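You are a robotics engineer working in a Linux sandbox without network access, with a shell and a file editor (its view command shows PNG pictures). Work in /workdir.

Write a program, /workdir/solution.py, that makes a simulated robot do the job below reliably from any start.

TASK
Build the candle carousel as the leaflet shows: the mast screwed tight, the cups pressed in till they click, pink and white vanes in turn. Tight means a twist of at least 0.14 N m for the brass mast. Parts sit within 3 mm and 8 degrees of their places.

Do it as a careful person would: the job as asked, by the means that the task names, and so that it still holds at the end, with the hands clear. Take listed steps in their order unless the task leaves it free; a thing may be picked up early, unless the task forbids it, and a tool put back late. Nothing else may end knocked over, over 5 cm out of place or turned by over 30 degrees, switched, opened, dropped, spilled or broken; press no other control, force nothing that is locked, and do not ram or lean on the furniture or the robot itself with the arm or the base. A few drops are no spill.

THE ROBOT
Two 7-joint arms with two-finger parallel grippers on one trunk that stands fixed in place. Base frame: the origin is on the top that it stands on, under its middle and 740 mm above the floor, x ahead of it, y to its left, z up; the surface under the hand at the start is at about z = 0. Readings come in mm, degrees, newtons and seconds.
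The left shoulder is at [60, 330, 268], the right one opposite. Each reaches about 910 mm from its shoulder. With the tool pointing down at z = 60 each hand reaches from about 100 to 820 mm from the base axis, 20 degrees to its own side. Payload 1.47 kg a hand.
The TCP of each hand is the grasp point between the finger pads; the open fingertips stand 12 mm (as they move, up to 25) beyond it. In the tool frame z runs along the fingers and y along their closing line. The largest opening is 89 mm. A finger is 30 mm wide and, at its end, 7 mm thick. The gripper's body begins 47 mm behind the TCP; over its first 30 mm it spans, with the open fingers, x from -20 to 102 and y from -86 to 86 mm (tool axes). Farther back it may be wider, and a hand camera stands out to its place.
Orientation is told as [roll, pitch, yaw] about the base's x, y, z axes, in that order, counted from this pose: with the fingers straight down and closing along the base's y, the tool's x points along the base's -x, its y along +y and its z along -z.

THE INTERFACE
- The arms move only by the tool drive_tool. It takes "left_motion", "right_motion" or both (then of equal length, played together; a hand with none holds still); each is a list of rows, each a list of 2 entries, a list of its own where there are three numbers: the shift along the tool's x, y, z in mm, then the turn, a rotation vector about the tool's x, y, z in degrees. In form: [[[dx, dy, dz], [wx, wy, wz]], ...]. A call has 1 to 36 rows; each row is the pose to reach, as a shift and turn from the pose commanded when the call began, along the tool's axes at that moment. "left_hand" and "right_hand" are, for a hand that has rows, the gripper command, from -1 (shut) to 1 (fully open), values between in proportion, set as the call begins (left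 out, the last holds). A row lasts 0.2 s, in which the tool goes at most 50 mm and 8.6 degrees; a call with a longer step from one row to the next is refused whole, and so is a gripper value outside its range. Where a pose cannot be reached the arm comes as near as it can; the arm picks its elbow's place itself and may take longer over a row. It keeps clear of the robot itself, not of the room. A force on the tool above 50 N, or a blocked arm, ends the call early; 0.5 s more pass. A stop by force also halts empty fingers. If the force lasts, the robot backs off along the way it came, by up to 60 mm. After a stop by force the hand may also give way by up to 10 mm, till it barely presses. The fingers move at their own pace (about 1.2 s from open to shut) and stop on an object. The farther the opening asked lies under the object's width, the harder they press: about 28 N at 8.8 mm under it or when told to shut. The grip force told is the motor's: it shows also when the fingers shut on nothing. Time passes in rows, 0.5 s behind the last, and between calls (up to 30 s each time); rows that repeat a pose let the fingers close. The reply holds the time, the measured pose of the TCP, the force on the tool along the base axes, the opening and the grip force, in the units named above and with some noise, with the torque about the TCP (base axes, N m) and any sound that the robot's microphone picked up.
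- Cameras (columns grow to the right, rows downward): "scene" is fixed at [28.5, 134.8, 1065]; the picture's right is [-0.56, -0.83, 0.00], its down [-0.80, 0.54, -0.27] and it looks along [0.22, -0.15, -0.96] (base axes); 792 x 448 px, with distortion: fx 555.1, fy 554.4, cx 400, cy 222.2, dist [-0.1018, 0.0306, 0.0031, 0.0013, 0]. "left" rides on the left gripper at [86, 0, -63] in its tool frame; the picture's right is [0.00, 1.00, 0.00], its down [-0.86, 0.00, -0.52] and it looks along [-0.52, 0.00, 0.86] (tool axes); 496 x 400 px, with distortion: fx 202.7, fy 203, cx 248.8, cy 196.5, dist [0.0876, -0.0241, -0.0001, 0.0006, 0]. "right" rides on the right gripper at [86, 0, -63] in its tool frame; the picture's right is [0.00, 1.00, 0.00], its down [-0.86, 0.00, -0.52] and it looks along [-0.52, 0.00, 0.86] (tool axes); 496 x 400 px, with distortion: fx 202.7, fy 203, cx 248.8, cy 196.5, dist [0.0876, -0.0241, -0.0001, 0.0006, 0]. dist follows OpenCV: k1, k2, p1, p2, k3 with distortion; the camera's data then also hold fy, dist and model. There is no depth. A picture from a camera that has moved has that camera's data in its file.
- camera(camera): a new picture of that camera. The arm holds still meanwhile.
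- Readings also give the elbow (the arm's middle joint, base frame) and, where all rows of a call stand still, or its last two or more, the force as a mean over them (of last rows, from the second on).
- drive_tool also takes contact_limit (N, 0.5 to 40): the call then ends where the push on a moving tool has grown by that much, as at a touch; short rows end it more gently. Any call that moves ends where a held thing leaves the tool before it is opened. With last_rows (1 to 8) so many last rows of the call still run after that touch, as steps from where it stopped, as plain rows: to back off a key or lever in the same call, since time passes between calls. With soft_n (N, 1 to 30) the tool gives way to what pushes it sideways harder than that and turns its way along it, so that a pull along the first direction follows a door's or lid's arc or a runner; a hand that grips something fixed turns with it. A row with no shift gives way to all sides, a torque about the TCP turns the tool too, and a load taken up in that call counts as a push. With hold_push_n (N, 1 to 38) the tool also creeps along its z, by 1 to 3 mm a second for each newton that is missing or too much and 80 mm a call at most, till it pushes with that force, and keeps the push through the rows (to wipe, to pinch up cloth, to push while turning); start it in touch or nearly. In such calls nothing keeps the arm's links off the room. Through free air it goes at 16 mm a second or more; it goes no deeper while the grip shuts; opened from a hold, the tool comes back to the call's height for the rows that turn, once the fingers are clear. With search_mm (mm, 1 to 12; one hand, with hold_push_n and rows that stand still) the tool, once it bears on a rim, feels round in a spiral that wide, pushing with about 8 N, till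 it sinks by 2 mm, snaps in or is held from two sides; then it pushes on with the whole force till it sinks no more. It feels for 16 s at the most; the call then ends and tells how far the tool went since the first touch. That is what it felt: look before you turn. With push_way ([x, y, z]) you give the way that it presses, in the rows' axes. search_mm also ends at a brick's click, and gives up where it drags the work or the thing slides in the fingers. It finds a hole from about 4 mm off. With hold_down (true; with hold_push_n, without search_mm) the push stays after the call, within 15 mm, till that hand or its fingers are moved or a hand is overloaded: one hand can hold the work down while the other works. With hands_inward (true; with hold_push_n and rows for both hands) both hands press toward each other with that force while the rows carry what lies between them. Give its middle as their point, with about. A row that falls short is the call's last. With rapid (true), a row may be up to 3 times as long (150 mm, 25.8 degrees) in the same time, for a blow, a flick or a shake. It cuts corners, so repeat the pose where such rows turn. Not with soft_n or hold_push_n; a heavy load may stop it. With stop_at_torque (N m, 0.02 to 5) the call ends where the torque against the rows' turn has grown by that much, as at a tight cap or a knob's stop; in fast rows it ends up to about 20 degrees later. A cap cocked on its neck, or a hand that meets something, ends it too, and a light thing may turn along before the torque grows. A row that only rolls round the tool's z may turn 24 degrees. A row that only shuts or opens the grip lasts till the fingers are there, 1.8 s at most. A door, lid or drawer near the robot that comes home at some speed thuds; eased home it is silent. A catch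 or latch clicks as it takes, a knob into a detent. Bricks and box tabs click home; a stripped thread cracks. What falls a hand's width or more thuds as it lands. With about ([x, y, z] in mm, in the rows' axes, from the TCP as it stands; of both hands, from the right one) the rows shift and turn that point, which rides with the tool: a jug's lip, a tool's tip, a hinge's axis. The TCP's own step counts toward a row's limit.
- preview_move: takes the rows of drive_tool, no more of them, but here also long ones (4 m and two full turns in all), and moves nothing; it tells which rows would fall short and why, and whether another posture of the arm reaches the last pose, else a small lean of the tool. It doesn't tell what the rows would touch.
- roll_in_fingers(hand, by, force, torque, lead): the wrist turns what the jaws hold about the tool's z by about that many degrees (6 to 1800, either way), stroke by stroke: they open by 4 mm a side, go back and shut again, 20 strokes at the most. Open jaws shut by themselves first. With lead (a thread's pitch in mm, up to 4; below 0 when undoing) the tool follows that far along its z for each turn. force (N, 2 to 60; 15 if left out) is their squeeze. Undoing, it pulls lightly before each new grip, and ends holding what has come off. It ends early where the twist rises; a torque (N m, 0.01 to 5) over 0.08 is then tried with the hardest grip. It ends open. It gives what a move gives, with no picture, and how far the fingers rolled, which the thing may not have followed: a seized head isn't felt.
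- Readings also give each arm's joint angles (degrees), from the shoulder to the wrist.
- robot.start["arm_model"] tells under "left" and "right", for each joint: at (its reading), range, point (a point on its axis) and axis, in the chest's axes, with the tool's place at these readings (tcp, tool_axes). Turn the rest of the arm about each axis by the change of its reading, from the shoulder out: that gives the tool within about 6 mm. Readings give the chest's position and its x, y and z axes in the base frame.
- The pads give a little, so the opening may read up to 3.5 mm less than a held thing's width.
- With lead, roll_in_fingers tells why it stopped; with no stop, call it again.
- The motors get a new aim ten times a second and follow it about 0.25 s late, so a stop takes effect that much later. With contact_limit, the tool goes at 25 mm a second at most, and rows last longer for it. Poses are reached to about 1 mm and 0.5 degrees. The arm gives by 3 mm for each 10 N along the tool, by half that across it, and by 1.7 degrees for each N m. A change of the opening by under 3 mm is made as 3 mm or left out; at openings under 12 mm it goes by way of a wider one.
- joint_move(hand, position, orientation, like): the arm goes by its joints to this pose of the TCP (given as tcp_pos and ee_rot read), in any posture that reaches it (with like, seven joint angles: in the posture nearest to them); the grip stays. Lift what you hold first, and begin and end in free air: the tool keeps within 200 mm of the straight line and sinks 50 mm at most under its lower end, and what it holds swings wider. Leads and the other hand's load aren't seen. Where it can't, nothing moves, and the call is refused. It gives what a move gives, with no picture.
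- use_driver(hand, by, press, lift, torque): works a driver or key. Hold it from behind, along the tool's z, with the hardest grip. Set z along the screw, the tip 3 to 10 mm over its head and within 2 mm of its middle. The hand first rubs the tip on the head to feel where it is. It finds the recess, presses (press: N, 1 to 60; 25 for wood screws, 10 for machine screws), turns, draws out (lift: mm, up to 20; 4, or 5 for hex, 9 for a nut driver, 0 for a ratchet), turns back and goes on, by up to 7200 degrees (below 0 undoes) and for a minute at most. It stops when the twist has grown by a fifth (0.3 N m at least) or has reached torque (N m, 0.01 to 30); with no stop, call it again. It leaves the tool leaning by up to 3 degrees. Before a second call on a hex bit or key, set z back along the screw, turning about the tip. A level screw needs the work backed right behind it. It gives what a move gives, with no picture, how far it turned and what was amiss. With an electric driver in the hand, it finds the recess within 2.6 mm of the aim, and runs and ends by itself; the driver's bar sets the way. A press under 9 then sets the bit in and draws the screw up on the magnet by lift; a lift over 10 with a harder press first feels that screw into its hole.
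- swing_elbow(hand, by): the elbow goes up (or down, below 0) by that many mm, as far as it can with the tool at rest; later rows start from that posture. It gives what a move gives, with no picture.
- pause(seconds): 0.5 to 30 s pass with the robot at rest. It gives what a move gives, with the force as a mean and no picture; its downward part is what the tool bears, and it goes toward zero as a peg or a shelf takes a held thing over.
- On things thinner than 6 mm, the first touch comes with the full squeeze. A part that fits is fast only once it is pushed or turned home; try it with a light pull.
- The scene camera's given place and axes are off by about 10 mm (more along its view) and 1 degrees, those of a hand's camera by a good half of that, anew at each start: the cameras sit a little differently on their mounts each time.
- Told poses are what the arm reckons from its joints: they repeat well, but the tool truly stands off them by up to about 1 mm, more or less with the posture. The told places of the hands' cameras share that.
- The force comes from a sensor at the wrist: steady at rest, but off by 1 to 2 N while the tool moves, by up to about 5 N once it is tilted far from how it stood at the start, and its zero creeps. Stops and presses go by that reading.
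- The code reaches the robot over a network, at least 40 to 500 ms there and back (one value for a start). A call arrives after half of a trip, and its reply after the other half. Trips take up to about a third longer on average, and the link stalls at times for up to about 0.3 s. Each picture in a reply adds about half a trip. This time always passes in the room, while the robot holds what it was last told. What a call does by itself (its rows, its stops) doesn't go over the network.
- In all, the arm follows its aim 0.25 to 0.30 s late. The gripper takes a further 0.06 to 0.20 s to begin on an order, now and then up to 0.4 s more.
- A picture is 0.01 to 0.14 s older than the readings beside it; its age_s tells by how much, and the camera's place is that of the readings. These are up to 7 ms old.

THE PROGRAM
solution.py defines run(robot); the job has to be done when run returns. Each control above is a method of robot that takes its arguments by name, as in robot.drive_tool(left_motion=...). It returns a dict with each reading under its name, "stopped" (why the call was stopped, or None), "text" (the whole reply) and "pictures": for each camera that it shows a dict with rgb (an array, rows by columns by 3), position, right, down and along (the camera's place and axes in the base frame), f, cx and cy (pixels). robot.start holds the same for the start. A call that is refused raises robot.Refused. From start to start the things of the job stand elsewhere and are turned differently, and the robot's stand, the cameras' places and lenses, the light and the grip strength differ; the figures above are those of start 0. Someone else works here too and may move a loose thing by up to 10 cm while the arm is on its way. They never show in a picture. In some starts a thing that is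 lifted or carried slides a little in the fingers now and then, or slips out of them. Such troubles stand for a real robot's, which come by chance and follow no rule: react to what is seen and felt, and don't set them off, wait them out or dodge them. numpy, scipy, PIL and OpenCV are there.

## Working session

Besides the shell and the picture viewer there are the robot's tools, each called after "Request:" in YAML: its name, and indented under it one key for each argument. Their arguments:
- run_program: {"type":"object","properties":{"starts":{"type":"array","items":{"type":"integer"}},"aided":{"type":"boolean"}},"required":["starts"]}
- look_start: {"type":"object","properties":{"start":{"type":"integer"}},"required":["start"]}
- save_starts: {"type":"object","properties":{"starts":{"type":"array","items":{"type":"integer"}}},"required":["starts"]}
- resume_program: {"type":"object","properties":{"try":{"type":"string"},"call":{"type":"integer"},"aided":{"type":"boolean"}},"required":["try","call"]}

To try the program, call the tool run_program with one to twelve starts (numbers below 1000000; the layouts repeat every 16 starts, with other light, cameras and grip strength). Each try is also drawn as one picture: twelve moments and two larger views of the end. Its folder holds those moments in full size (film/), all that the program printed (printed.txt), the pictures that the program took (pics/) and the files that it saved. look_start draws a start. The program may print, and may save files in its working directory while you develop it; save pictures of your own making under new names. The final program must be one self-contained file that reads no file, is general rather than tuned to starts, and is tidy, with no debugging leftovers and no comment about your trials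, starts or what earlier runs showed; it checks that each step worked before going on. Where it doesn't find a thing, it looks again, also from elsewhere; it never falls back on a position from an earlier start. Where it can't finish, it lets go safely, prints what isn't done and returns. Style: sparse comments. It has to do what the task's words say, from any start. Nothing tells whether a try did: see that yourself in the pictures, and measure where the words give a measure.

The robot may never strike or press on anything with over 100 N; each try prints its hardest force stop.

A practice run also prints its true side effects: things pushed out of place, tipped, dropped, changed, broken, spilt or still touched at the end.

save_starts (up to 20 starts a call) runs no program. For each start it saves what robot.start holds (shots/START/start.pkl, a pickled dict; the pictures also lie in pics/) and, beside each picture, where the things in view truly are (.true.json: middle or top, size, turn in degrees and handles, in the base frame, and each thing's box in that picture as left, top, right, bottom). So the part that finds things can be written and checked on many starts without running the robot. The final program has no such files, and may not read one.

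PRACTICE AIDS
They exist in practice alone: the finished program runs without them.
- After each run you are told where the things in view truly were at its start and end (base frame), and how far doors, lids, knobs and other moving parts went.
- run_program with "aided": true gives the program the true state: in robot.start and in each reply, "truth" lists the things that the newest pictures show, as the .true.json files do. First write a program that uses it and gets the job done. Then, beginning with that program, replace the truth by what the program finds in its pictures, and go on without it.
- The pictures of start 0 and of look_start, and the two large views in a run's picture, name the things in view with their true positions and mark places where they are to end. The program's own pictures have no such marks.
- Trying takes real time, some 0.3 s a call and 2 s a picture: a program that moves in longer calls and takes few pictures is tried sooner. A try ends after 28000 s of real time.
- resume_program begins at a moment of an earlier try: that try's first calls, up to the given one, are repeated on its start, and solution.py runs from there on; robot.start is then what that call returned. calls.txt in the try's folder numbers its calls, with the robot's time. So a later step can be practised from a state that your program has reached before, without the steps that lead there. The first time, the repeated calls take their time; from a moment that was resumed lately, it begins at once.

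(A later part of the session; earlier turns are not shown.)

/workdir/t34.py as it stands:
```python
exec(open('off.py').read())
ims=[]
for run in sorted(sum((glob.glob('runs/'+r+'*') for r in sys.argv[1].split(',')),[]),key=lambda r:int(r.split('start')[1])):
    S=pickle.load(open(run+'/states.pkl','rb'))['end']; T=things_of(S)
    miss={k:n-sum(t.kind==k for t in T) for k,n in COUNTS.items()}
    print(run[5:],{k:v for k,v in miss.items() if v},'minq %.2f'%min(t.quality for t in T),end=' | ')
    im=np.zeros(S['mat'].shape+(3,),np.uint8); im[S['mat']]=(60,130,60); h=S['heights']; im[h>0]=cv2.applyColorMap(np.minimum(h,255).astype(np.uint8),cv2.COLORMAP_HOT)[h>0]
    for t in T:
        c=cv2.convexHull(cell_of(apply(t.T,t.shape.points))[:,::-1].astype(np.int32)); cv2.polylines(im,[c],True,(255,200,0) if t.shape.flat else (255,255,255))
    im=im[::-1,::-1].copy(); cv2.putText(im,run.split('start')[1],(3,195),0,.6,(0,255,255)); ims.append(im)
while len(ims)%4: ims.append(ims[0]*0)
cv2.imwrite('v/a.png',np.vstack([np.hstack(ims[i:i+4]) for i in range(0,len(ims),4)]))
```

Request:
run_program:
  starts: [9,10,11,12,13,14,15]

```text
start 9: the program ran to its end; ended at 54 s after 37 calls; force stops 0; side effects: none; picture: runs/032_start9/film.png
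truly, at the start (base frame, mm): carousel base middle [359.0, 253.0, 17.0], turned -84.0 degrees; toadstool deck middle [176.0, 459.0, 16.0], turned 48.0 degrees; red chime candle middle [351.0, 566.0, 39.0], turned -92.0 degrees; red chime candle middle [350.0, 526.0, 39.0], turned -92.0 degrees; red chime candle middle [349.0, 486.0, 39.0], turned -92.0 degrees; red chime candle middle [348.0, 446.0, 39.0], turned -92.0 degrees; rotor hub middle [127.0, 37.0, 46.0], turned 60.0 degrees; pink vane middle [583.0, -83.0, 8.0], turned -63.0 degrees; white vane middle [282.0, -115.0, 12.0], turned 156.0 degrees; pink vane middle [178.0, -90.0, 24.0], turned 160.0 degrees; white vane middle [191.0, 228.0, 12.0], turned -111.0 degrees; pink vane middle [277.0, -42.0, 24.0], turned 179.0 degrees; white vane middle [433.0, -110.0, 12.0], turned -111.0 degrees; brass mast middle [456.0, 453.0, 92.0], turned -92.0 degrees; brass candle cup middle [203.0, 368.0, 13.0], turned -64.0 degrees; brass candle cup middle [174.0, 619.0, 13.0], turned -93.0 degrees
truly, at the end (base frame, mm): carousel base middle [359.0, 253.0, 17.0], turned -84.0 degrees; toadstool deck middle [176.0, 459.0, 16.0], turned 48.0 degrees; red chime candle middle [351.0, 566.0, 39.0], turned -92.0 degrees; red chime candle middle [350.0, 526.0, 39.0], turned -92.0 degrees; red chime candle middle [349.0, 486.0, 39.0], turned -92.0 degrees; red chime candle middle [348.0, 446.0, 39.0], turned -92.0 degrees; rotor hub middle [127.0, 37.0, 46.0], turned 60.0 degrees; pink vane middle [583.0, -83.0, 8.0], turned -63.0 degrees; white vane middle [282.0, -115.0, 12.0], turned 156.0 degrees; pink vane middle [178.0, -90.0, 24.0], turned 160.0 degrees; white vane middle [191.0, 228.0, 12.0], turned -111.0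 degrees; pink vane middle [277.0, -42.0, 24.0], turned 179.0 degrees; white vane middle [433.0, -110.0, 12.0], turned -111.0 degrees; brass mast middle [456.0, 453.0, 92.0], turned -92.0 degrees; brass candle cup middle [203.0, 368.0, 13.0], turned -64.0 degrees; brass candle cup middle [174.0, 619.0, 13.0], turned -93.0 degrees
calls 37 pics 12 cpu 22 left 18

start 10: the program ran to its end; ended at 103 s after 49 calls; force stops 0; side effects: none; picture: runs/032_start10/film.png
truly, at the start (base frame, mm): carousel base middle [354.0, 135.0, 17.0], turned -91.0 degrees; toadstool deck middle [448.0, 402.0, 28.0], turned -88.0 degrees; red chime candle middle [346.0, 420.0, 39.0], turned -88.0 degrees; red chime candle middle [347.0, 380.0, 39.0], turned -88.0 degrees; red chime candle middle [349.0, 340.0, 39.0], turned -88.0 degrees; red chime candle middle [350.0, 300.0, 39.0], turned -88.0 degrees; rotor hub middle [177.0, -45.0, 34.0], turned -172.0 degrees; pink vane middle [481.0, 146.0, 8.0], turned -122.0 degrees; white vane middle [467.0, -43.0, 24.0], turned 172.0 degrees; pink vane middle [510.0, -151.0, 17.0], turned 174.0 degrees; white vane middle [353.0, -56.0, 24.0], turned 76.0 degrees; pink vane middle [477.0, 59.0, 8.0], turned -136.0 degrees; white vane middle [351.0, -195.0, 16.0], turned -168.0 degrees; brass mast middle [458.0, 314.0, 92.0], turned -88.0 degrees; brass candle cup middle [345.0, 522.0, 13.0], turned -34.0 degrees; brass candle cup middle [146.0, 469.0, 13.0], turned -163.0 degrees
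truly, at the end (base frame, mm): carousel base middle [354.0, 135.0, 17.0], turned -91.0 degrees; toadstool deck middle [448.0, 402.0, 28.0], turned -88.0 degrees; red chime candle middle [346.0, 420.0, 39.0], turned -88.0 degrees; red chime candle middle [347.0, 380.0, 39.0], turned -88.0 degrees; red chime candle middle [349.0, 340.0, 39.0], turned -88.0 degrees; red chime candle middle [350.0, 300.0, 39.0], turned -88.0 degrees; rotor hub middle [177.0, -45.0, 34.0], turned -172.0 degrees; pink vane middle [481.0, 146.0, 8.0], turned -122.0 degrees; white vane middle [467.0, -43.0, 24.0], turned 172.0 degrees; pink vane middle [510.0, -151.0, 17.0], turned 174.0 degrees; white vane middle [353.0, -56.0, 24.0], turned 76.0 degrees; pink vane middle [477.0, 59.0, 8.0], turned -136.0 degrees; white vane middle [351.0, -195.0, 16.0], turned -168.0 degrees; brass mast middle [458.0, 314.0, 92.0], turned -88.0 degrees; brass candle cup middle [345.0, 522.0, 13.0], turned -34.0 degrees; brass candle cup middle [146.0, 469.0, 13.0], turned -163.0 degrees
calls 49 pics 15 cpu 24 left 18

start 11: the program ran to its end; ended at 62 s after 36 calls; force stops 0; side effects: none; picture: runs/032_start11/film.png
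truly, at the start (base frame, mm): carousel base middle [331.0, -81.0, 17.0], turned -94.0 degrees; toadstool deck middle [453.0, 181.0, 28.0], turned -86.0 degrees; red chime candle middle [350.0, 197.0, 39.0], turned -86.0 degrees; red chime candle middle [352.0, 157.0, 39.0], turned -86.0 degrees; red chime candle middle [355.0, 117.0, 39.0], turned -86.0 degrees; red chime candle middle [357.0, 77.0, 39.0], turned -86.0 degrees; rotor hub middle [292.0, -313.0, 46.0], turned 74.0 degrees; pink vane middle [514.0, -350.0, 17.0], turned -177.0 degrees; white vane middle [485.0, -135.0, 8.0], turned 17.0 degrees; pink vane middle [424.0, -337.0, 31.0], turned -90.0 degrees; white vane middle [496.0, -240.0, 15.0], turned 167.0 degrees; pink vane middle [302.0, -410.0, 16.0], turned -98.0 degrees; white vane middle [208.0, -292.0, 8.0], turned 60.0 degrees; brass mast middle [464.0, 94.0, 92.0], turned -86.0 degrees; brass candle cup middle [203.0, 168.0, 13.0], turned 102.0 degrees; brass candle cup middle [204.0, 74.0, 13.0], turned 79.0 degrees
truly, at the end (base frame, mm): carousel base middle [331.0, -81.0, 17.0], turned -94.0 degrees; toadstool deck middle [453.0, 181.0, 28.0], turned -86.0 degrees; red chime candle middle [350.0, 197.0, 39.0], turned -86.0 degrees; red chime candle middle [352.0, 157.0, 39.0], turned -86.0 degrees; red chime candle middle [355.0, 117.0, 39.0], turned -86.0 degrees; red chime candle middle [357.0, 77.0, 39.0], turned -86.0 degrees; rotor hub middle [292.0, -313.0, 46.0], turned 74.0 degrees; pink vane middle [514.0, -350.0, 17.0], turned -177.0 degrees; white vane middle [485.0, -135.0, 8.0], turned 17.0 degrees; pink vane middle [424.0, -337.0, 31.0], turned -90.0 degrees; white vane middle [496.0, -240.0, 15.0], turned 167.0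 degrees; pink vane middle [302.0, -410.0, 16.0], turned -98.0 degrees; white vane middle [208.0, -292.0, 8.0], turned 60.0 degrees; brass mast middle [464.0, 94.0, 92.0], turned -86.0 degrees; brass candle cup middle [203.0, 168.0, 13.0], turned 102.0 degrees; brass candle cup middle [204.0, 74.0, 13.0], turned 79.0 degrees
calls 36 pics 12 cpu 22 left 18

start 12: the program ran to its end; ended at 56 s after 36 calls; force stops 0; side effects: none; picture: runs/032_start12/film.png
truly, at the start (base frame, mm): carousel base middle [381.0, -48.0, 17.0], turned -105.0 degrees; toadstool deck middle [254.0, 329.0, 16.0], turned -50.0 degrees; red chime candle middle [331.0, 237.0, 39.0], turned -90.0 degrees; red chime candle middle [331.0, 197.0, 39.0], turned -90.0 degrees; red chime candle middle [331.0, 157.0, 39.0], turned -90.0 degrees; red chime candle middle [331.0, 117.0, 39.0], turned -90.0 degrees; rotor hub middle [263.0, -354.0, 46.0], turned -110.0 degrees; pink vane middle [442.0, -219.0, 35.0], turned 51.0 degrees; white vane middle [384.0, -150.0, 15.0], turned 1.0 degrees; pink vane middle [435.0, -438.0, 12.0], turned -98.0 degrees; white vane middle [182.0, -195.0, 16.0], turned 142.0 degrees; pink vane middle [333.0, -251.0, 24.0], turned 25.0 degrees; white vane middle [551.0, -329.0, 8.0], turned 42.0 degrees; brass mast middle [439.0, 127.0, 92.0], turned -90.0 degrees; brass candle cup middle [218.0, -52.0, 13.0], turned -138.0 degrees; brass candle cup middle [178.0, 10.0, 13.0], turned -125.0 degrees
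truly, at the end (base frame, mm): carousel base middle [381.0, -48.0, 17.0], turned -105.0 degrees; toadstool deck middle [254.0, 329.0, 16.0], turned -50.0 degrees; red chime candle middle [331.0, 237.0, 39.0], turned -90.0 degrees; red chime candle middle [331.0, 197.0, 39.0], turned -90.0 degrees; red chime candle middle [331.0, 157.0, 39.0], turned -90.0 degrees; red chime candle middle [331.0, 117.0, 39.0], turned -90.0 degrees; rotor hub middle [263.0, -354.0, 46.0], turned -110.0 degrees; pink vane middle [442.0, -219.0, 35.0], turned 51.0 degrees; white vane middle [384.0, -150.0, 15.0], turned 1.0 degrees; pink vane middle [435.0, -438.0, 12.0], turned -98.0 degrees; white vane middle [182.0, -195.0, 16.0], turned 142.0 degrees; pink vane middle [333.0, -251.0, 24.0], turned 25.0 degrees; white vane middle [551.0, -329.0, 8.0], turned 42.0 degrees; brass mast middle [439.0, 127.0, 92.0], turned -90.0 degrees; brass candle cup middle [218.0, -52.0, 13.0], turned -138.0 degrees; brass candle cup middle [178.0, 10.0, 13.0], turned -125.0 degrees
calls 36 pics 12 cpu 22 left 18

start 13: the program ran to its end; ended at 115 s after 54 calls; force stops 0; side effects: none; picture: runs/032_start13/film.png
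truly, at the start (base frame, mm): carousel base middle [275.0, 117.0, 17.0], turned 90.0 degrees; toadstool deck middle [402.0, 374.0, 28.0], turned -98.0 degrees; red chime candle middle [304.0, 410.0, 39.0], turned -98.0 degrees; red chime candle middle [298.0, 370.0, 39.0], turned -98.0 degrees; red chime candle middle [293.0, 330.0, 39.0], turned -98.0 degrees; red chime candle middle [287.0, 291.0, 39.0], turned -98.0 degrees; rotor hub middle [196.0, -154.0, 46.0], turned -103.0 degrees; pink vane middle [419.0, -15.0, 24.0], turned 10.0 degrees; white vane middle [248.0, -36.0, 24.0], turned 101.0 degrees; pink vane middle [105.0, -19.0, 8.0], turned 165.0 degrees; white vane middle [404.0, -150.0, 24.0], turned 1.0 degrees; pink vane middle [308.0, -212.0, 16.0], turned -126.0 degrees; white vane middle [502.0, -203.0, 8.0], turned -14.0 degrees; brass mast middle [396.0, 286.0, 92.0], turned -98.0 degrees; brass candle cup middle [228.0, 533.0, 13.0], turned -143.0 degrees; brass candle cup middle [100.0, 132.0, 13.0], turned 117.0 degrees
truly, at the end (base frame, mm): carousel base middle [275.0, 117.0, 17.0], turned 90.0 degrees; toadstool deck middle [402.0, 374.0, 28.0], turned -98.0 degrees; rotor hub middle [196.0, -154.0, 46.0], turned -103.0 degrees; pink vane middle [419.0, -15.0, 24.0], turned 10.0 degrees; white vane middle [248.0, -36.0, 24.0], turned 101.0 degrees; pink vane middle [105.0, -19.0, 8.0], turned 165.0 degrees; white vane middle [404.0, -150.0, 24.0], turned 1.0 degrees; pink vane middle [308.0, -212.0, 16.0], turned -126.0 degrees; white vane middle [502.0, -203.0, 8.0], turned -14.0 degrees; brass mast middle [396.0, 286.0, 92.0], turned -98.0 degrees; brass candle cup middle [45.0, 406.0, 13.0], turned 2.0 degrees; brass candle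 cup middle [100.0, 132.0, 13.0], turned 117.0 degrees; brass candle cup middle [112.0, 191.0, 13.0], turned 34.0 degrees; cup board middle [331.0, 345.0, 11.0], turned -98.0 degrees; tin batch leaflet middle [588.0, -640.0, 133.0], turned -90.0 degrees; nut board middle [442.0, -660.0, 11.0], turned -90.0 degrees
calls 54 pics 18 cpu 26 left 18

start 14: the program ran to its end; ended at 139 s after 65 calls; force stops 0; side effects: none; picture: runs/032_start14/film.png
truly, at the start (base frame, mm): carousel base middle [360.0, -55.0, 17.0], turned -89.0 degrees; toadstool deck middle [436.0, 251.0, 28.0], turned -88.0 degrees; red chime candle middle [333.0, 271.0, 39.0], turned -88.0 degrees; red chime candle middle [334.0, 231.0, 39.0], turned -88.0 degrees; red chime candle middle [336.0, 191.0, 39.0], turned -88.0 degrees; red chime candle middle [337.0, 151.0, 39.0], turned -88.0 degrees; rotor hub middle [261.0, -210.0, 46.0], turned -157.0 degrees; pink vane middle [518.0, -369.0, 8.0], turned 101.0 degrees; white vane middle [202.0, -387.0, 16.0], turned -140.0 degrees; pink vane middle [396.0, -266.0, 24.0], turned 50.0 degrees; white vane middle [357.0, -238.0, 31.0], turned -101.0 degrees; pink vane middle [345.0, -371.0, 24.0], turned -78.0 degrees; white vane middle [409.0, -471.0, 15.0], turned -177.0 degrees; brass mast middle [444.0, 164.0, 92.0], turned -88.0 degrees; brass candle cup middle [136.0, 143.0, 13.0], turned 109.0 degrees; brass candle cup middle [308.0, 74.0, 13.0], turned 176.0 degrees
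truly, at the end (base frame, mm): carousel base middle [360.0, -55.0, 17.0], turned -89.0 degrees; toadstool deck middle [436.0, 251.0, 28.0], turned -88.0 degrees; red chime candle middle [333.0, 271.0, 39.0], turned -88.0 degrees; red chime candle middle [334.0, 231.0, 39.0], turned -88.0 degrees; red chime candle middle [336.0, 191.0, 39.0], turned -88.0 degrees; red chime candle middle [337.0, 151.0, 39.0], turned -88.0 degrees; rotor hub middle [261.0, -210.0, 46.0], turned -157.0 degrees; pink vane middle [518.0, -369.0, 8.0], turned 101.0 degrees; white vane middle [202.0, -387.0, 16.0], turned -140.0 degrees; pink vane middle [396.0, -266.0, 24.0], turned 50.0 degrees; white vane middle [357.0, -238.0, 31.0], turned -101.0 degrees; pink vane middle [345.0, -371.0, 24.0], turned -78.0 degrees; white vane middle [409.0, -471.0, 15.0], turned -177.0 degrees; brass mast middle [444.0, 164.0, 92.0], turned -88.0 degrees; brass candle cup middle [136.0, 143.0, 13.0], turned 109.0 degrees; brass candle cup middle [308.0, 74.0, 13.0], turned 176.0 degrees
calls 65 pics 21 cpu 29 left 18

start 15: the program ran to its end; ended at 168 s after 72 calls; force stops 0; side effects: none; picture: runs/032_start15/film.png
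truly, at the start (base frame, mm): carousel base middle [362.0, 52.0, 17.0], turned -97.0 degrees; toadstool deck middle [432.0, 312.0, 28.0], turned -86.0 degrees; red chime candle middle [329.0, 327.0, 39.0], turned -86.0 degrees; red chime candle middle [332.0, 287.0, 39.0], turned -86.0 degrees; red chime candle middle [334.0, 247.0, 39.0], turned -86.0 degrees; red chime candle middle [337.0, 207.0, 39.0], turned -86.0 degrees; rotor hub middle [185.0, -269.0, 34.0], turned 19.0 degrees; pink vane middle [233.0, -112.0, 17.0], turned -56.0 degrees; white vane middle [401.0, -141.0, 31.0], turned -86.0 degrees; pink vane middle [361.0, -320.0, 15.0], turned -104.0 degrees; white vane middle [309.0, -85.0, 16.0], turned 82.0 degrees; pink vane middle [463.0, -183.0, 13.0], turned 159.0 degrees; white vane middle [502.0, -335.0, 11.0], turned -34.0 degrees; brass mast middle [444.0, 224.0, 92.0], turned -86.0 degrees; brass candle cup middle [188.0, 352.0, 13.0], turned 132.0 degrees; brass candle cup middle [186.0, 22.0, 13.0], turned 123.0 degrees
truly, at the end (base frame, mm): carousel base middle [362.0, 52.0, 17.0], turned -97.0 degrees; toadstool deck middle [432.0, 312.0, 28.0], turned -86.0 degrees; red chime candle middle [329.0, 327.0, 39.0], turned -86.0 degrees; red chime candle middle [332.0, 287.0, 39.0], turned -86.0 degrees; red chime candle middle [334.0, 247.0, 39.0], turned -86.0 degrees; red chime candle middle [337.0, 207.0, 39.0], turned -86.0 degrees; rotor hub middle [185.0, -269.0, 34.0], turned 19.0 degrees; pink vane middle [233.0, -112.0, 17.0], turned -56.0 degrees; white vane middle [401.0, -141.0, 31.0], turned -86.0 degrees; pink vane middle [361.0, -320.0, 15.0], turned -104.0 degrees; white vane middle [309.0, -85.0, 16.0], turned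 82.0 degrees; pink vane middle [463.0, -183.0, 13.0], turned 159.0 degrees; white vane middle [502.0, -335.0, 11.0], turned -34.0 degrees; brass mast middle [444.0, 224.0, 92.0], turned -86.0 degrees; brass candle cup middle [188.0, 352.0, 13.0], turned 132.0 degrees; brass candle cup middle [186.0, 22.0, 13.0], turned 123.0 degrees
calls 72 pics 21 cpu 45 left 18
```

```bash
cd /workdir && wc -l src/*.py && ls && cat mk.sh && cat devrun.py
```

```text
  125 src/00_geom.py
   94 src/10_kin.py
  178 src/20_shapes.py
  296 src/30_vision.py
  185 src/35_find.py
   81 src/40_room.py
  352 src/50_arm.py
  175 src/60_plan.py
  497 src/70_build.py
 1983 total
ba_test.py
cal.pkl
cal.py
colstat.py
dev.py
devrun.py
e1.py
exp.py
exp_common.py
known.pkl
mk.sh
mock.py
mont.py
off.py
pics
rect.py
runs
shapefit.py
shots
show.py
solution.py
src
start0
t1.py
t10.py
t11.py
t12.py
t13.py
t14.py
t15.py
t16.py
t17.py
t18.py
t19.py
t2.py
t20.py
t21.py
t22.py
t23.py
t24.py
t3.py
t30.py
t31.py
t32.py
t33.py
t34.py
t35.py
t36.py
t37.py
t4.py
t5.py
t6.py
t7.py
t8.py
t9.py
tab.py
tr.sh
v
why.py
#!/bin/bash
# ./mk.sh            -> clean program;  ./mk.sh "{cfg}" -> dev build
cd /workdir
if [ -z "$1" ]; then cat src/*.py > solution.py; else (cat src/*.py; echo "CFG = $1"; cat devrun.py) > solution.py; fi
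python -c "import ast;ast.parse(open('solution.py').read())"


# ---------------------------------------------------------------- DEV
import pickle, time, traceback, os
np.set_printoptions(suppress=True, precision=1, linewidth=250)
class Spy:
    def __init__(self, robot):
        self.robot, self.start, self.Refused, self.log = robot, robot.start, robot.Refused, []
        self.f = open('trace.txt', 'w'); self.truth = None; self.n = CFG.get('call', 0); self.pics = 0
    def note(self, *a):
        print(*a, file=self.f, flush=True)
    def __getattr__(self, name):
        fn = getattr(self.robot, name)
        def call(**kw):
            try:
                r = fn(**kw)
            except self.Refused as e:
                self.note('#', self.n, name, 'REFUSED', e); raise
            self.n += 1
            lite = {k: v for k, v in r.items() if k not in ('text',)}
            if r.get('pictures'):
                lite['pictures'] = {h: {**p, 'rgb': None} for h, p in r['pictures'].items()}; self.pics += 1
            self.log.append((name, {k: v for k, v in kw.items() if not k.endswith('motion')}, lite))
            if name == 'camera':
                self.truth = r.get('truth'); self.note('#', self.n, 'cam', kw['camera'][0], self.pics - 1); return r
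            h = [h for h in HANDS if h + '_motion' in kw or kw.get('hand') == h][0]
            opts = ' '.join('%s=%s' % (k[:7], round(v, 2)) for k, v in kw.items() if isinstance(v, (int, float)))
            extra = [l[:75] for l in r.get('text', '').split('\n') if l.strip() and not l.startswith(('left_', 'right_', 'chest', 'time_s', 'left joints', 'right joints', 'taken', 'stops so', 'hardest'))]
            self.note('#', self.n, h[0].upper(), name[:5], len(kw.get(h + '_motion', [])), opts, 't%.0f' % r['time_s'], np.array(r[h + '_tcp_pos']), np.round(r[h + '_ee_rot']).astype(int), 'F', np.array(r[h + '_wrist_force']), 'g', r[h + '_finger_gap'], *[e.replace('the force on the tool changed by', 'TOUCH')[:60] for e in extra])
            return r
        return call

def state_of(b):
    T = b.room.things
    return dict(things=[(t.kind, t.T, t.quality, T.index(t.host) if t.host else None, t.seat) for t in T], heights=b.room.tops[..., 0].copy(), mat=b.room.mat,
                arms=[(a.eye.fix, a.eye.cast, a.mount, a.parked, a.held and T.index(a.held), a.held and grasps(a.held.kind).index(a.grasp), a.grip) for a in b.arms],
                surveys=b.surveys, stale=b.room.stale, tight=b.tight, now={k: v for k, v in b.link.now.items() if k not in ('pictures', 'text')})

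def restore(b, S):
    T = b.room.things = [Thing(k[0], pose(k[1][:3, 3], Rotation.from_matrix(k[1][:3, :3]).as_matrix())) for k in S['things']]
    for t, k in zip(T, S['things']): t.quality, t.host, t.seat = k[2], None if k[3] is None else T[k[3]], k[4]
    b.room.tops = np.stack([cv2.dilate(S['heights'], disc(r)) for r in Room.SPREADS], -1); b.room.mat = S['mat']
    for a, k in zip(b.arms, S['arms']):
        a.eye.fix, a.eye.cast, a.mount, a.parked = k[:4]; a.body = hand_body(a.mount); a.cloud.cache_clear()
        if k[4]: a.held = T[k[4]]; a.grasp = grasps(a.held.kind)[k[5]]; a.grip = k[6]
    b.surveys, b.room.stale, b.tight = S['surveys'], S['stale'], S['tight']

def describe(x):
    if isinstance(x, Thing): return '%s@%s t%.0f y%.0f q%.2f' % (x.kind, x.centre, angle_between(x.T[:3, 2], EZ), bearing(x.T[:3, 0]), x.quality)
    if isinstance(x, Arm): return x.hand
    if isinstance(x, Grasp): return 'grasp(w%g z%s y%s)' % (x.width, np.round(x.T[:3, 2], 1), np.round(x.T[:3, 1], 1))
    if isinstance(x, Choice): return 'choice(%.1f %s %s tilt%.0f q%s)' % (x.cost, describe(x.arm), describe(x.grasp), angle_between(x.tool[:3, 2], -EZ), np.round(x.posture).astype(int))
    if isinstance(x, (str, bool, np.bool_)): return str(x)
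    return ''

def watch(spy):
    states = {}
    def near_truth(t):
        c = [u for u in spy.truth or [] if t.kind.split()[-1] in u['name'].split()[-1] and norm(np.array(u['centre']) - t.centre) < 25]
        if not c: return ''
        u = min(c, key=lambda u: norm(np.array(u['centre']) - t.centre))
        return 'TRUE %s t%d y%d' % (np.array(u['centre']) - t.centre, u['tilt'], u['yaw'])
    def wrap_method(cls, name):
        fn = getattr(cls, name)
        def inner(self, *a, **k):
            if name in ('step', 'put', 'pass_over') and cls is Builder:
                states[spy.n] = state_of(self)
            if name == 'step':
                spy.note('==== step at call', spy.n, self.steps_left()[0][0], 'cpu %.0f' % time.process_time())
                if CFG.get('until') and self.steps_left()[0][0].endswith(CFG['until']): raise KeyboardInterrupt
                CFG['steps'] = CFG.get('steps', 999) - 1
                if CFG['steps'] < 0: raise KeyboardInterrupt
            quiet = name in ('track', 'study_grip', 'best_pick', 'seated', 'step')
            if not quiet: spy.note('>>', name, *[describe(x) for x in a])
            g0 = a[0].grip if name == 'study_grip' else None
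            try:
                r = fn(self, *a, **k)
            except Trouble as e:
                if not getattr(e, 'told', 0): spy.note('!! TROUBLE in', name, e); e.told = 1
                raise
            if name == 'track': spy.note('   ' + name, describe(a[0]), r, near_truth(a[0]))
            if name == 'study_grip':
                D = inv(a[0].grasp.T) @ a[0].grip
                spy.note('   grip', D[:3, 3], rotvec(D[:3, :3]), 'chg %.1f/%.1f' % apart(g0, a[0].grip), 'q%.2f' % support(a[0].held, [a[1]]), near_truth(a[0].held))
            if name == 'best_pick': spy.note('   best_pick', describe(self.thing), describe(r) if r else None)
            if name == 'survey':
                spy.note('   found', ' '.join('%s:%.2f' % (t.kind[:4], t.quality) for t in self.room.things)); states[spy.n] = state_of(self)
                if CFG.get('survey_only'): raise KeyboardInterrupt
            return r
        setattr(cls, name, inner)
    for name in ('step', 'survey', 'track', 'study_grip', 'take', 'pass_over', 'put', 'reach_mast', 'twist', 'tighten', 'recover', 'lay_down', 'run_down'):
        if hasattr(Builder, name): wrap_method(Builder, name)
    wrap_method(Plan, 'best_pick')
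    ins, snk = Builder.insert, Builder.sink
    def insert(self, arm, host, seat):
        self._g = lambda: levelled(host.T @ seat); return ins(self, arm, host, seat)
    def sink(self, arm, level):
        tip = arm.held.shape.low[2] * EZ; a = apply(inv(self._g()) @ arm.aim @ inv(arm.grip), tip)
        r = snk(self, arm, level); off = inv(self._g()) @ arm.held.T
        spy.note('   sink', arm.held.kind, 'aim', a[:2], 'at', apply(off, tip) - tip, 'IN' if r else 'miss', 'cam', np.round((inv(self._g()) @ arm.tool)[:2, 0])); return r
    Builder.insert, Builder.sink = insert, sink
    global in_place
    plain = in_place
    def in_place(kind, off):
        if norm(off[:3, 3]) < 20: spy.note('   in_place', kind, off[:3, 3], rotvec(off[:3, :3]), plain(kind, off))
        return plain(kind, off)
    return states

def run(robot):
    spy = Spy(robot); states = watch(spy)
    if 'try' in CFG: spy.start = pickle.load(open('/workdir/runs/%s/log.pkl' % CFG['try'], 'rb'))['start']
    b = Builder(spy)
    b.link.now = robot.start
    for a in b.arms: a.aim = a.tool
    try:
        if 'try' in CFG:
            restore(b, pickle.load(open('/workdir/runs/%s/states.pkl' % CFG['try'], 'rb'))[CFG['call']])
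            b.rise = lambda: None
        exec(open('/workdir/' + CFG['exp']).read(), {**globals(), 'b': b, 'spy': spy}) if 'exp' in CFG else b.build()
    except KeyboardInterrupt:
        pass
    except Exception:
        spy.note(traceback.format_exc()); print(traceback.format_exc()[-500:])
    finally:
        states['end'] = state_of(b)
        start = {**spy.start, 'pictures': {h: p for h, p in spy.start['pictures'].items() if h != 'scene'}}
        pickle.dump({'start': start, 'log': spy.log, 'first': CFG.get('call', 0)}, open('log.pkl', 'wb')); pickle.dump(states, open('states.pkl', 'wb'))
        print('calls', spy.n, 'pics', spy.pics, 'cpu %.0f' % time.process_time(), 'left', len(b.steps_left()))
```

```bash
cd /workdir && timeout 500 python t34.py 032 2>&1 | tail -30
```

```text
032_start9 {} minq 0.61 | 032_start10 {} minq 0.56 | 032_start11 {} minq 0.58 | 032_start12 {} minq 0.63 | 032_start13 {} minq 0.54 | 032_start14 {'white vane': 1} minq 0.62 | 032_start15 {'white vane': 1} minq 0.56 | 
```

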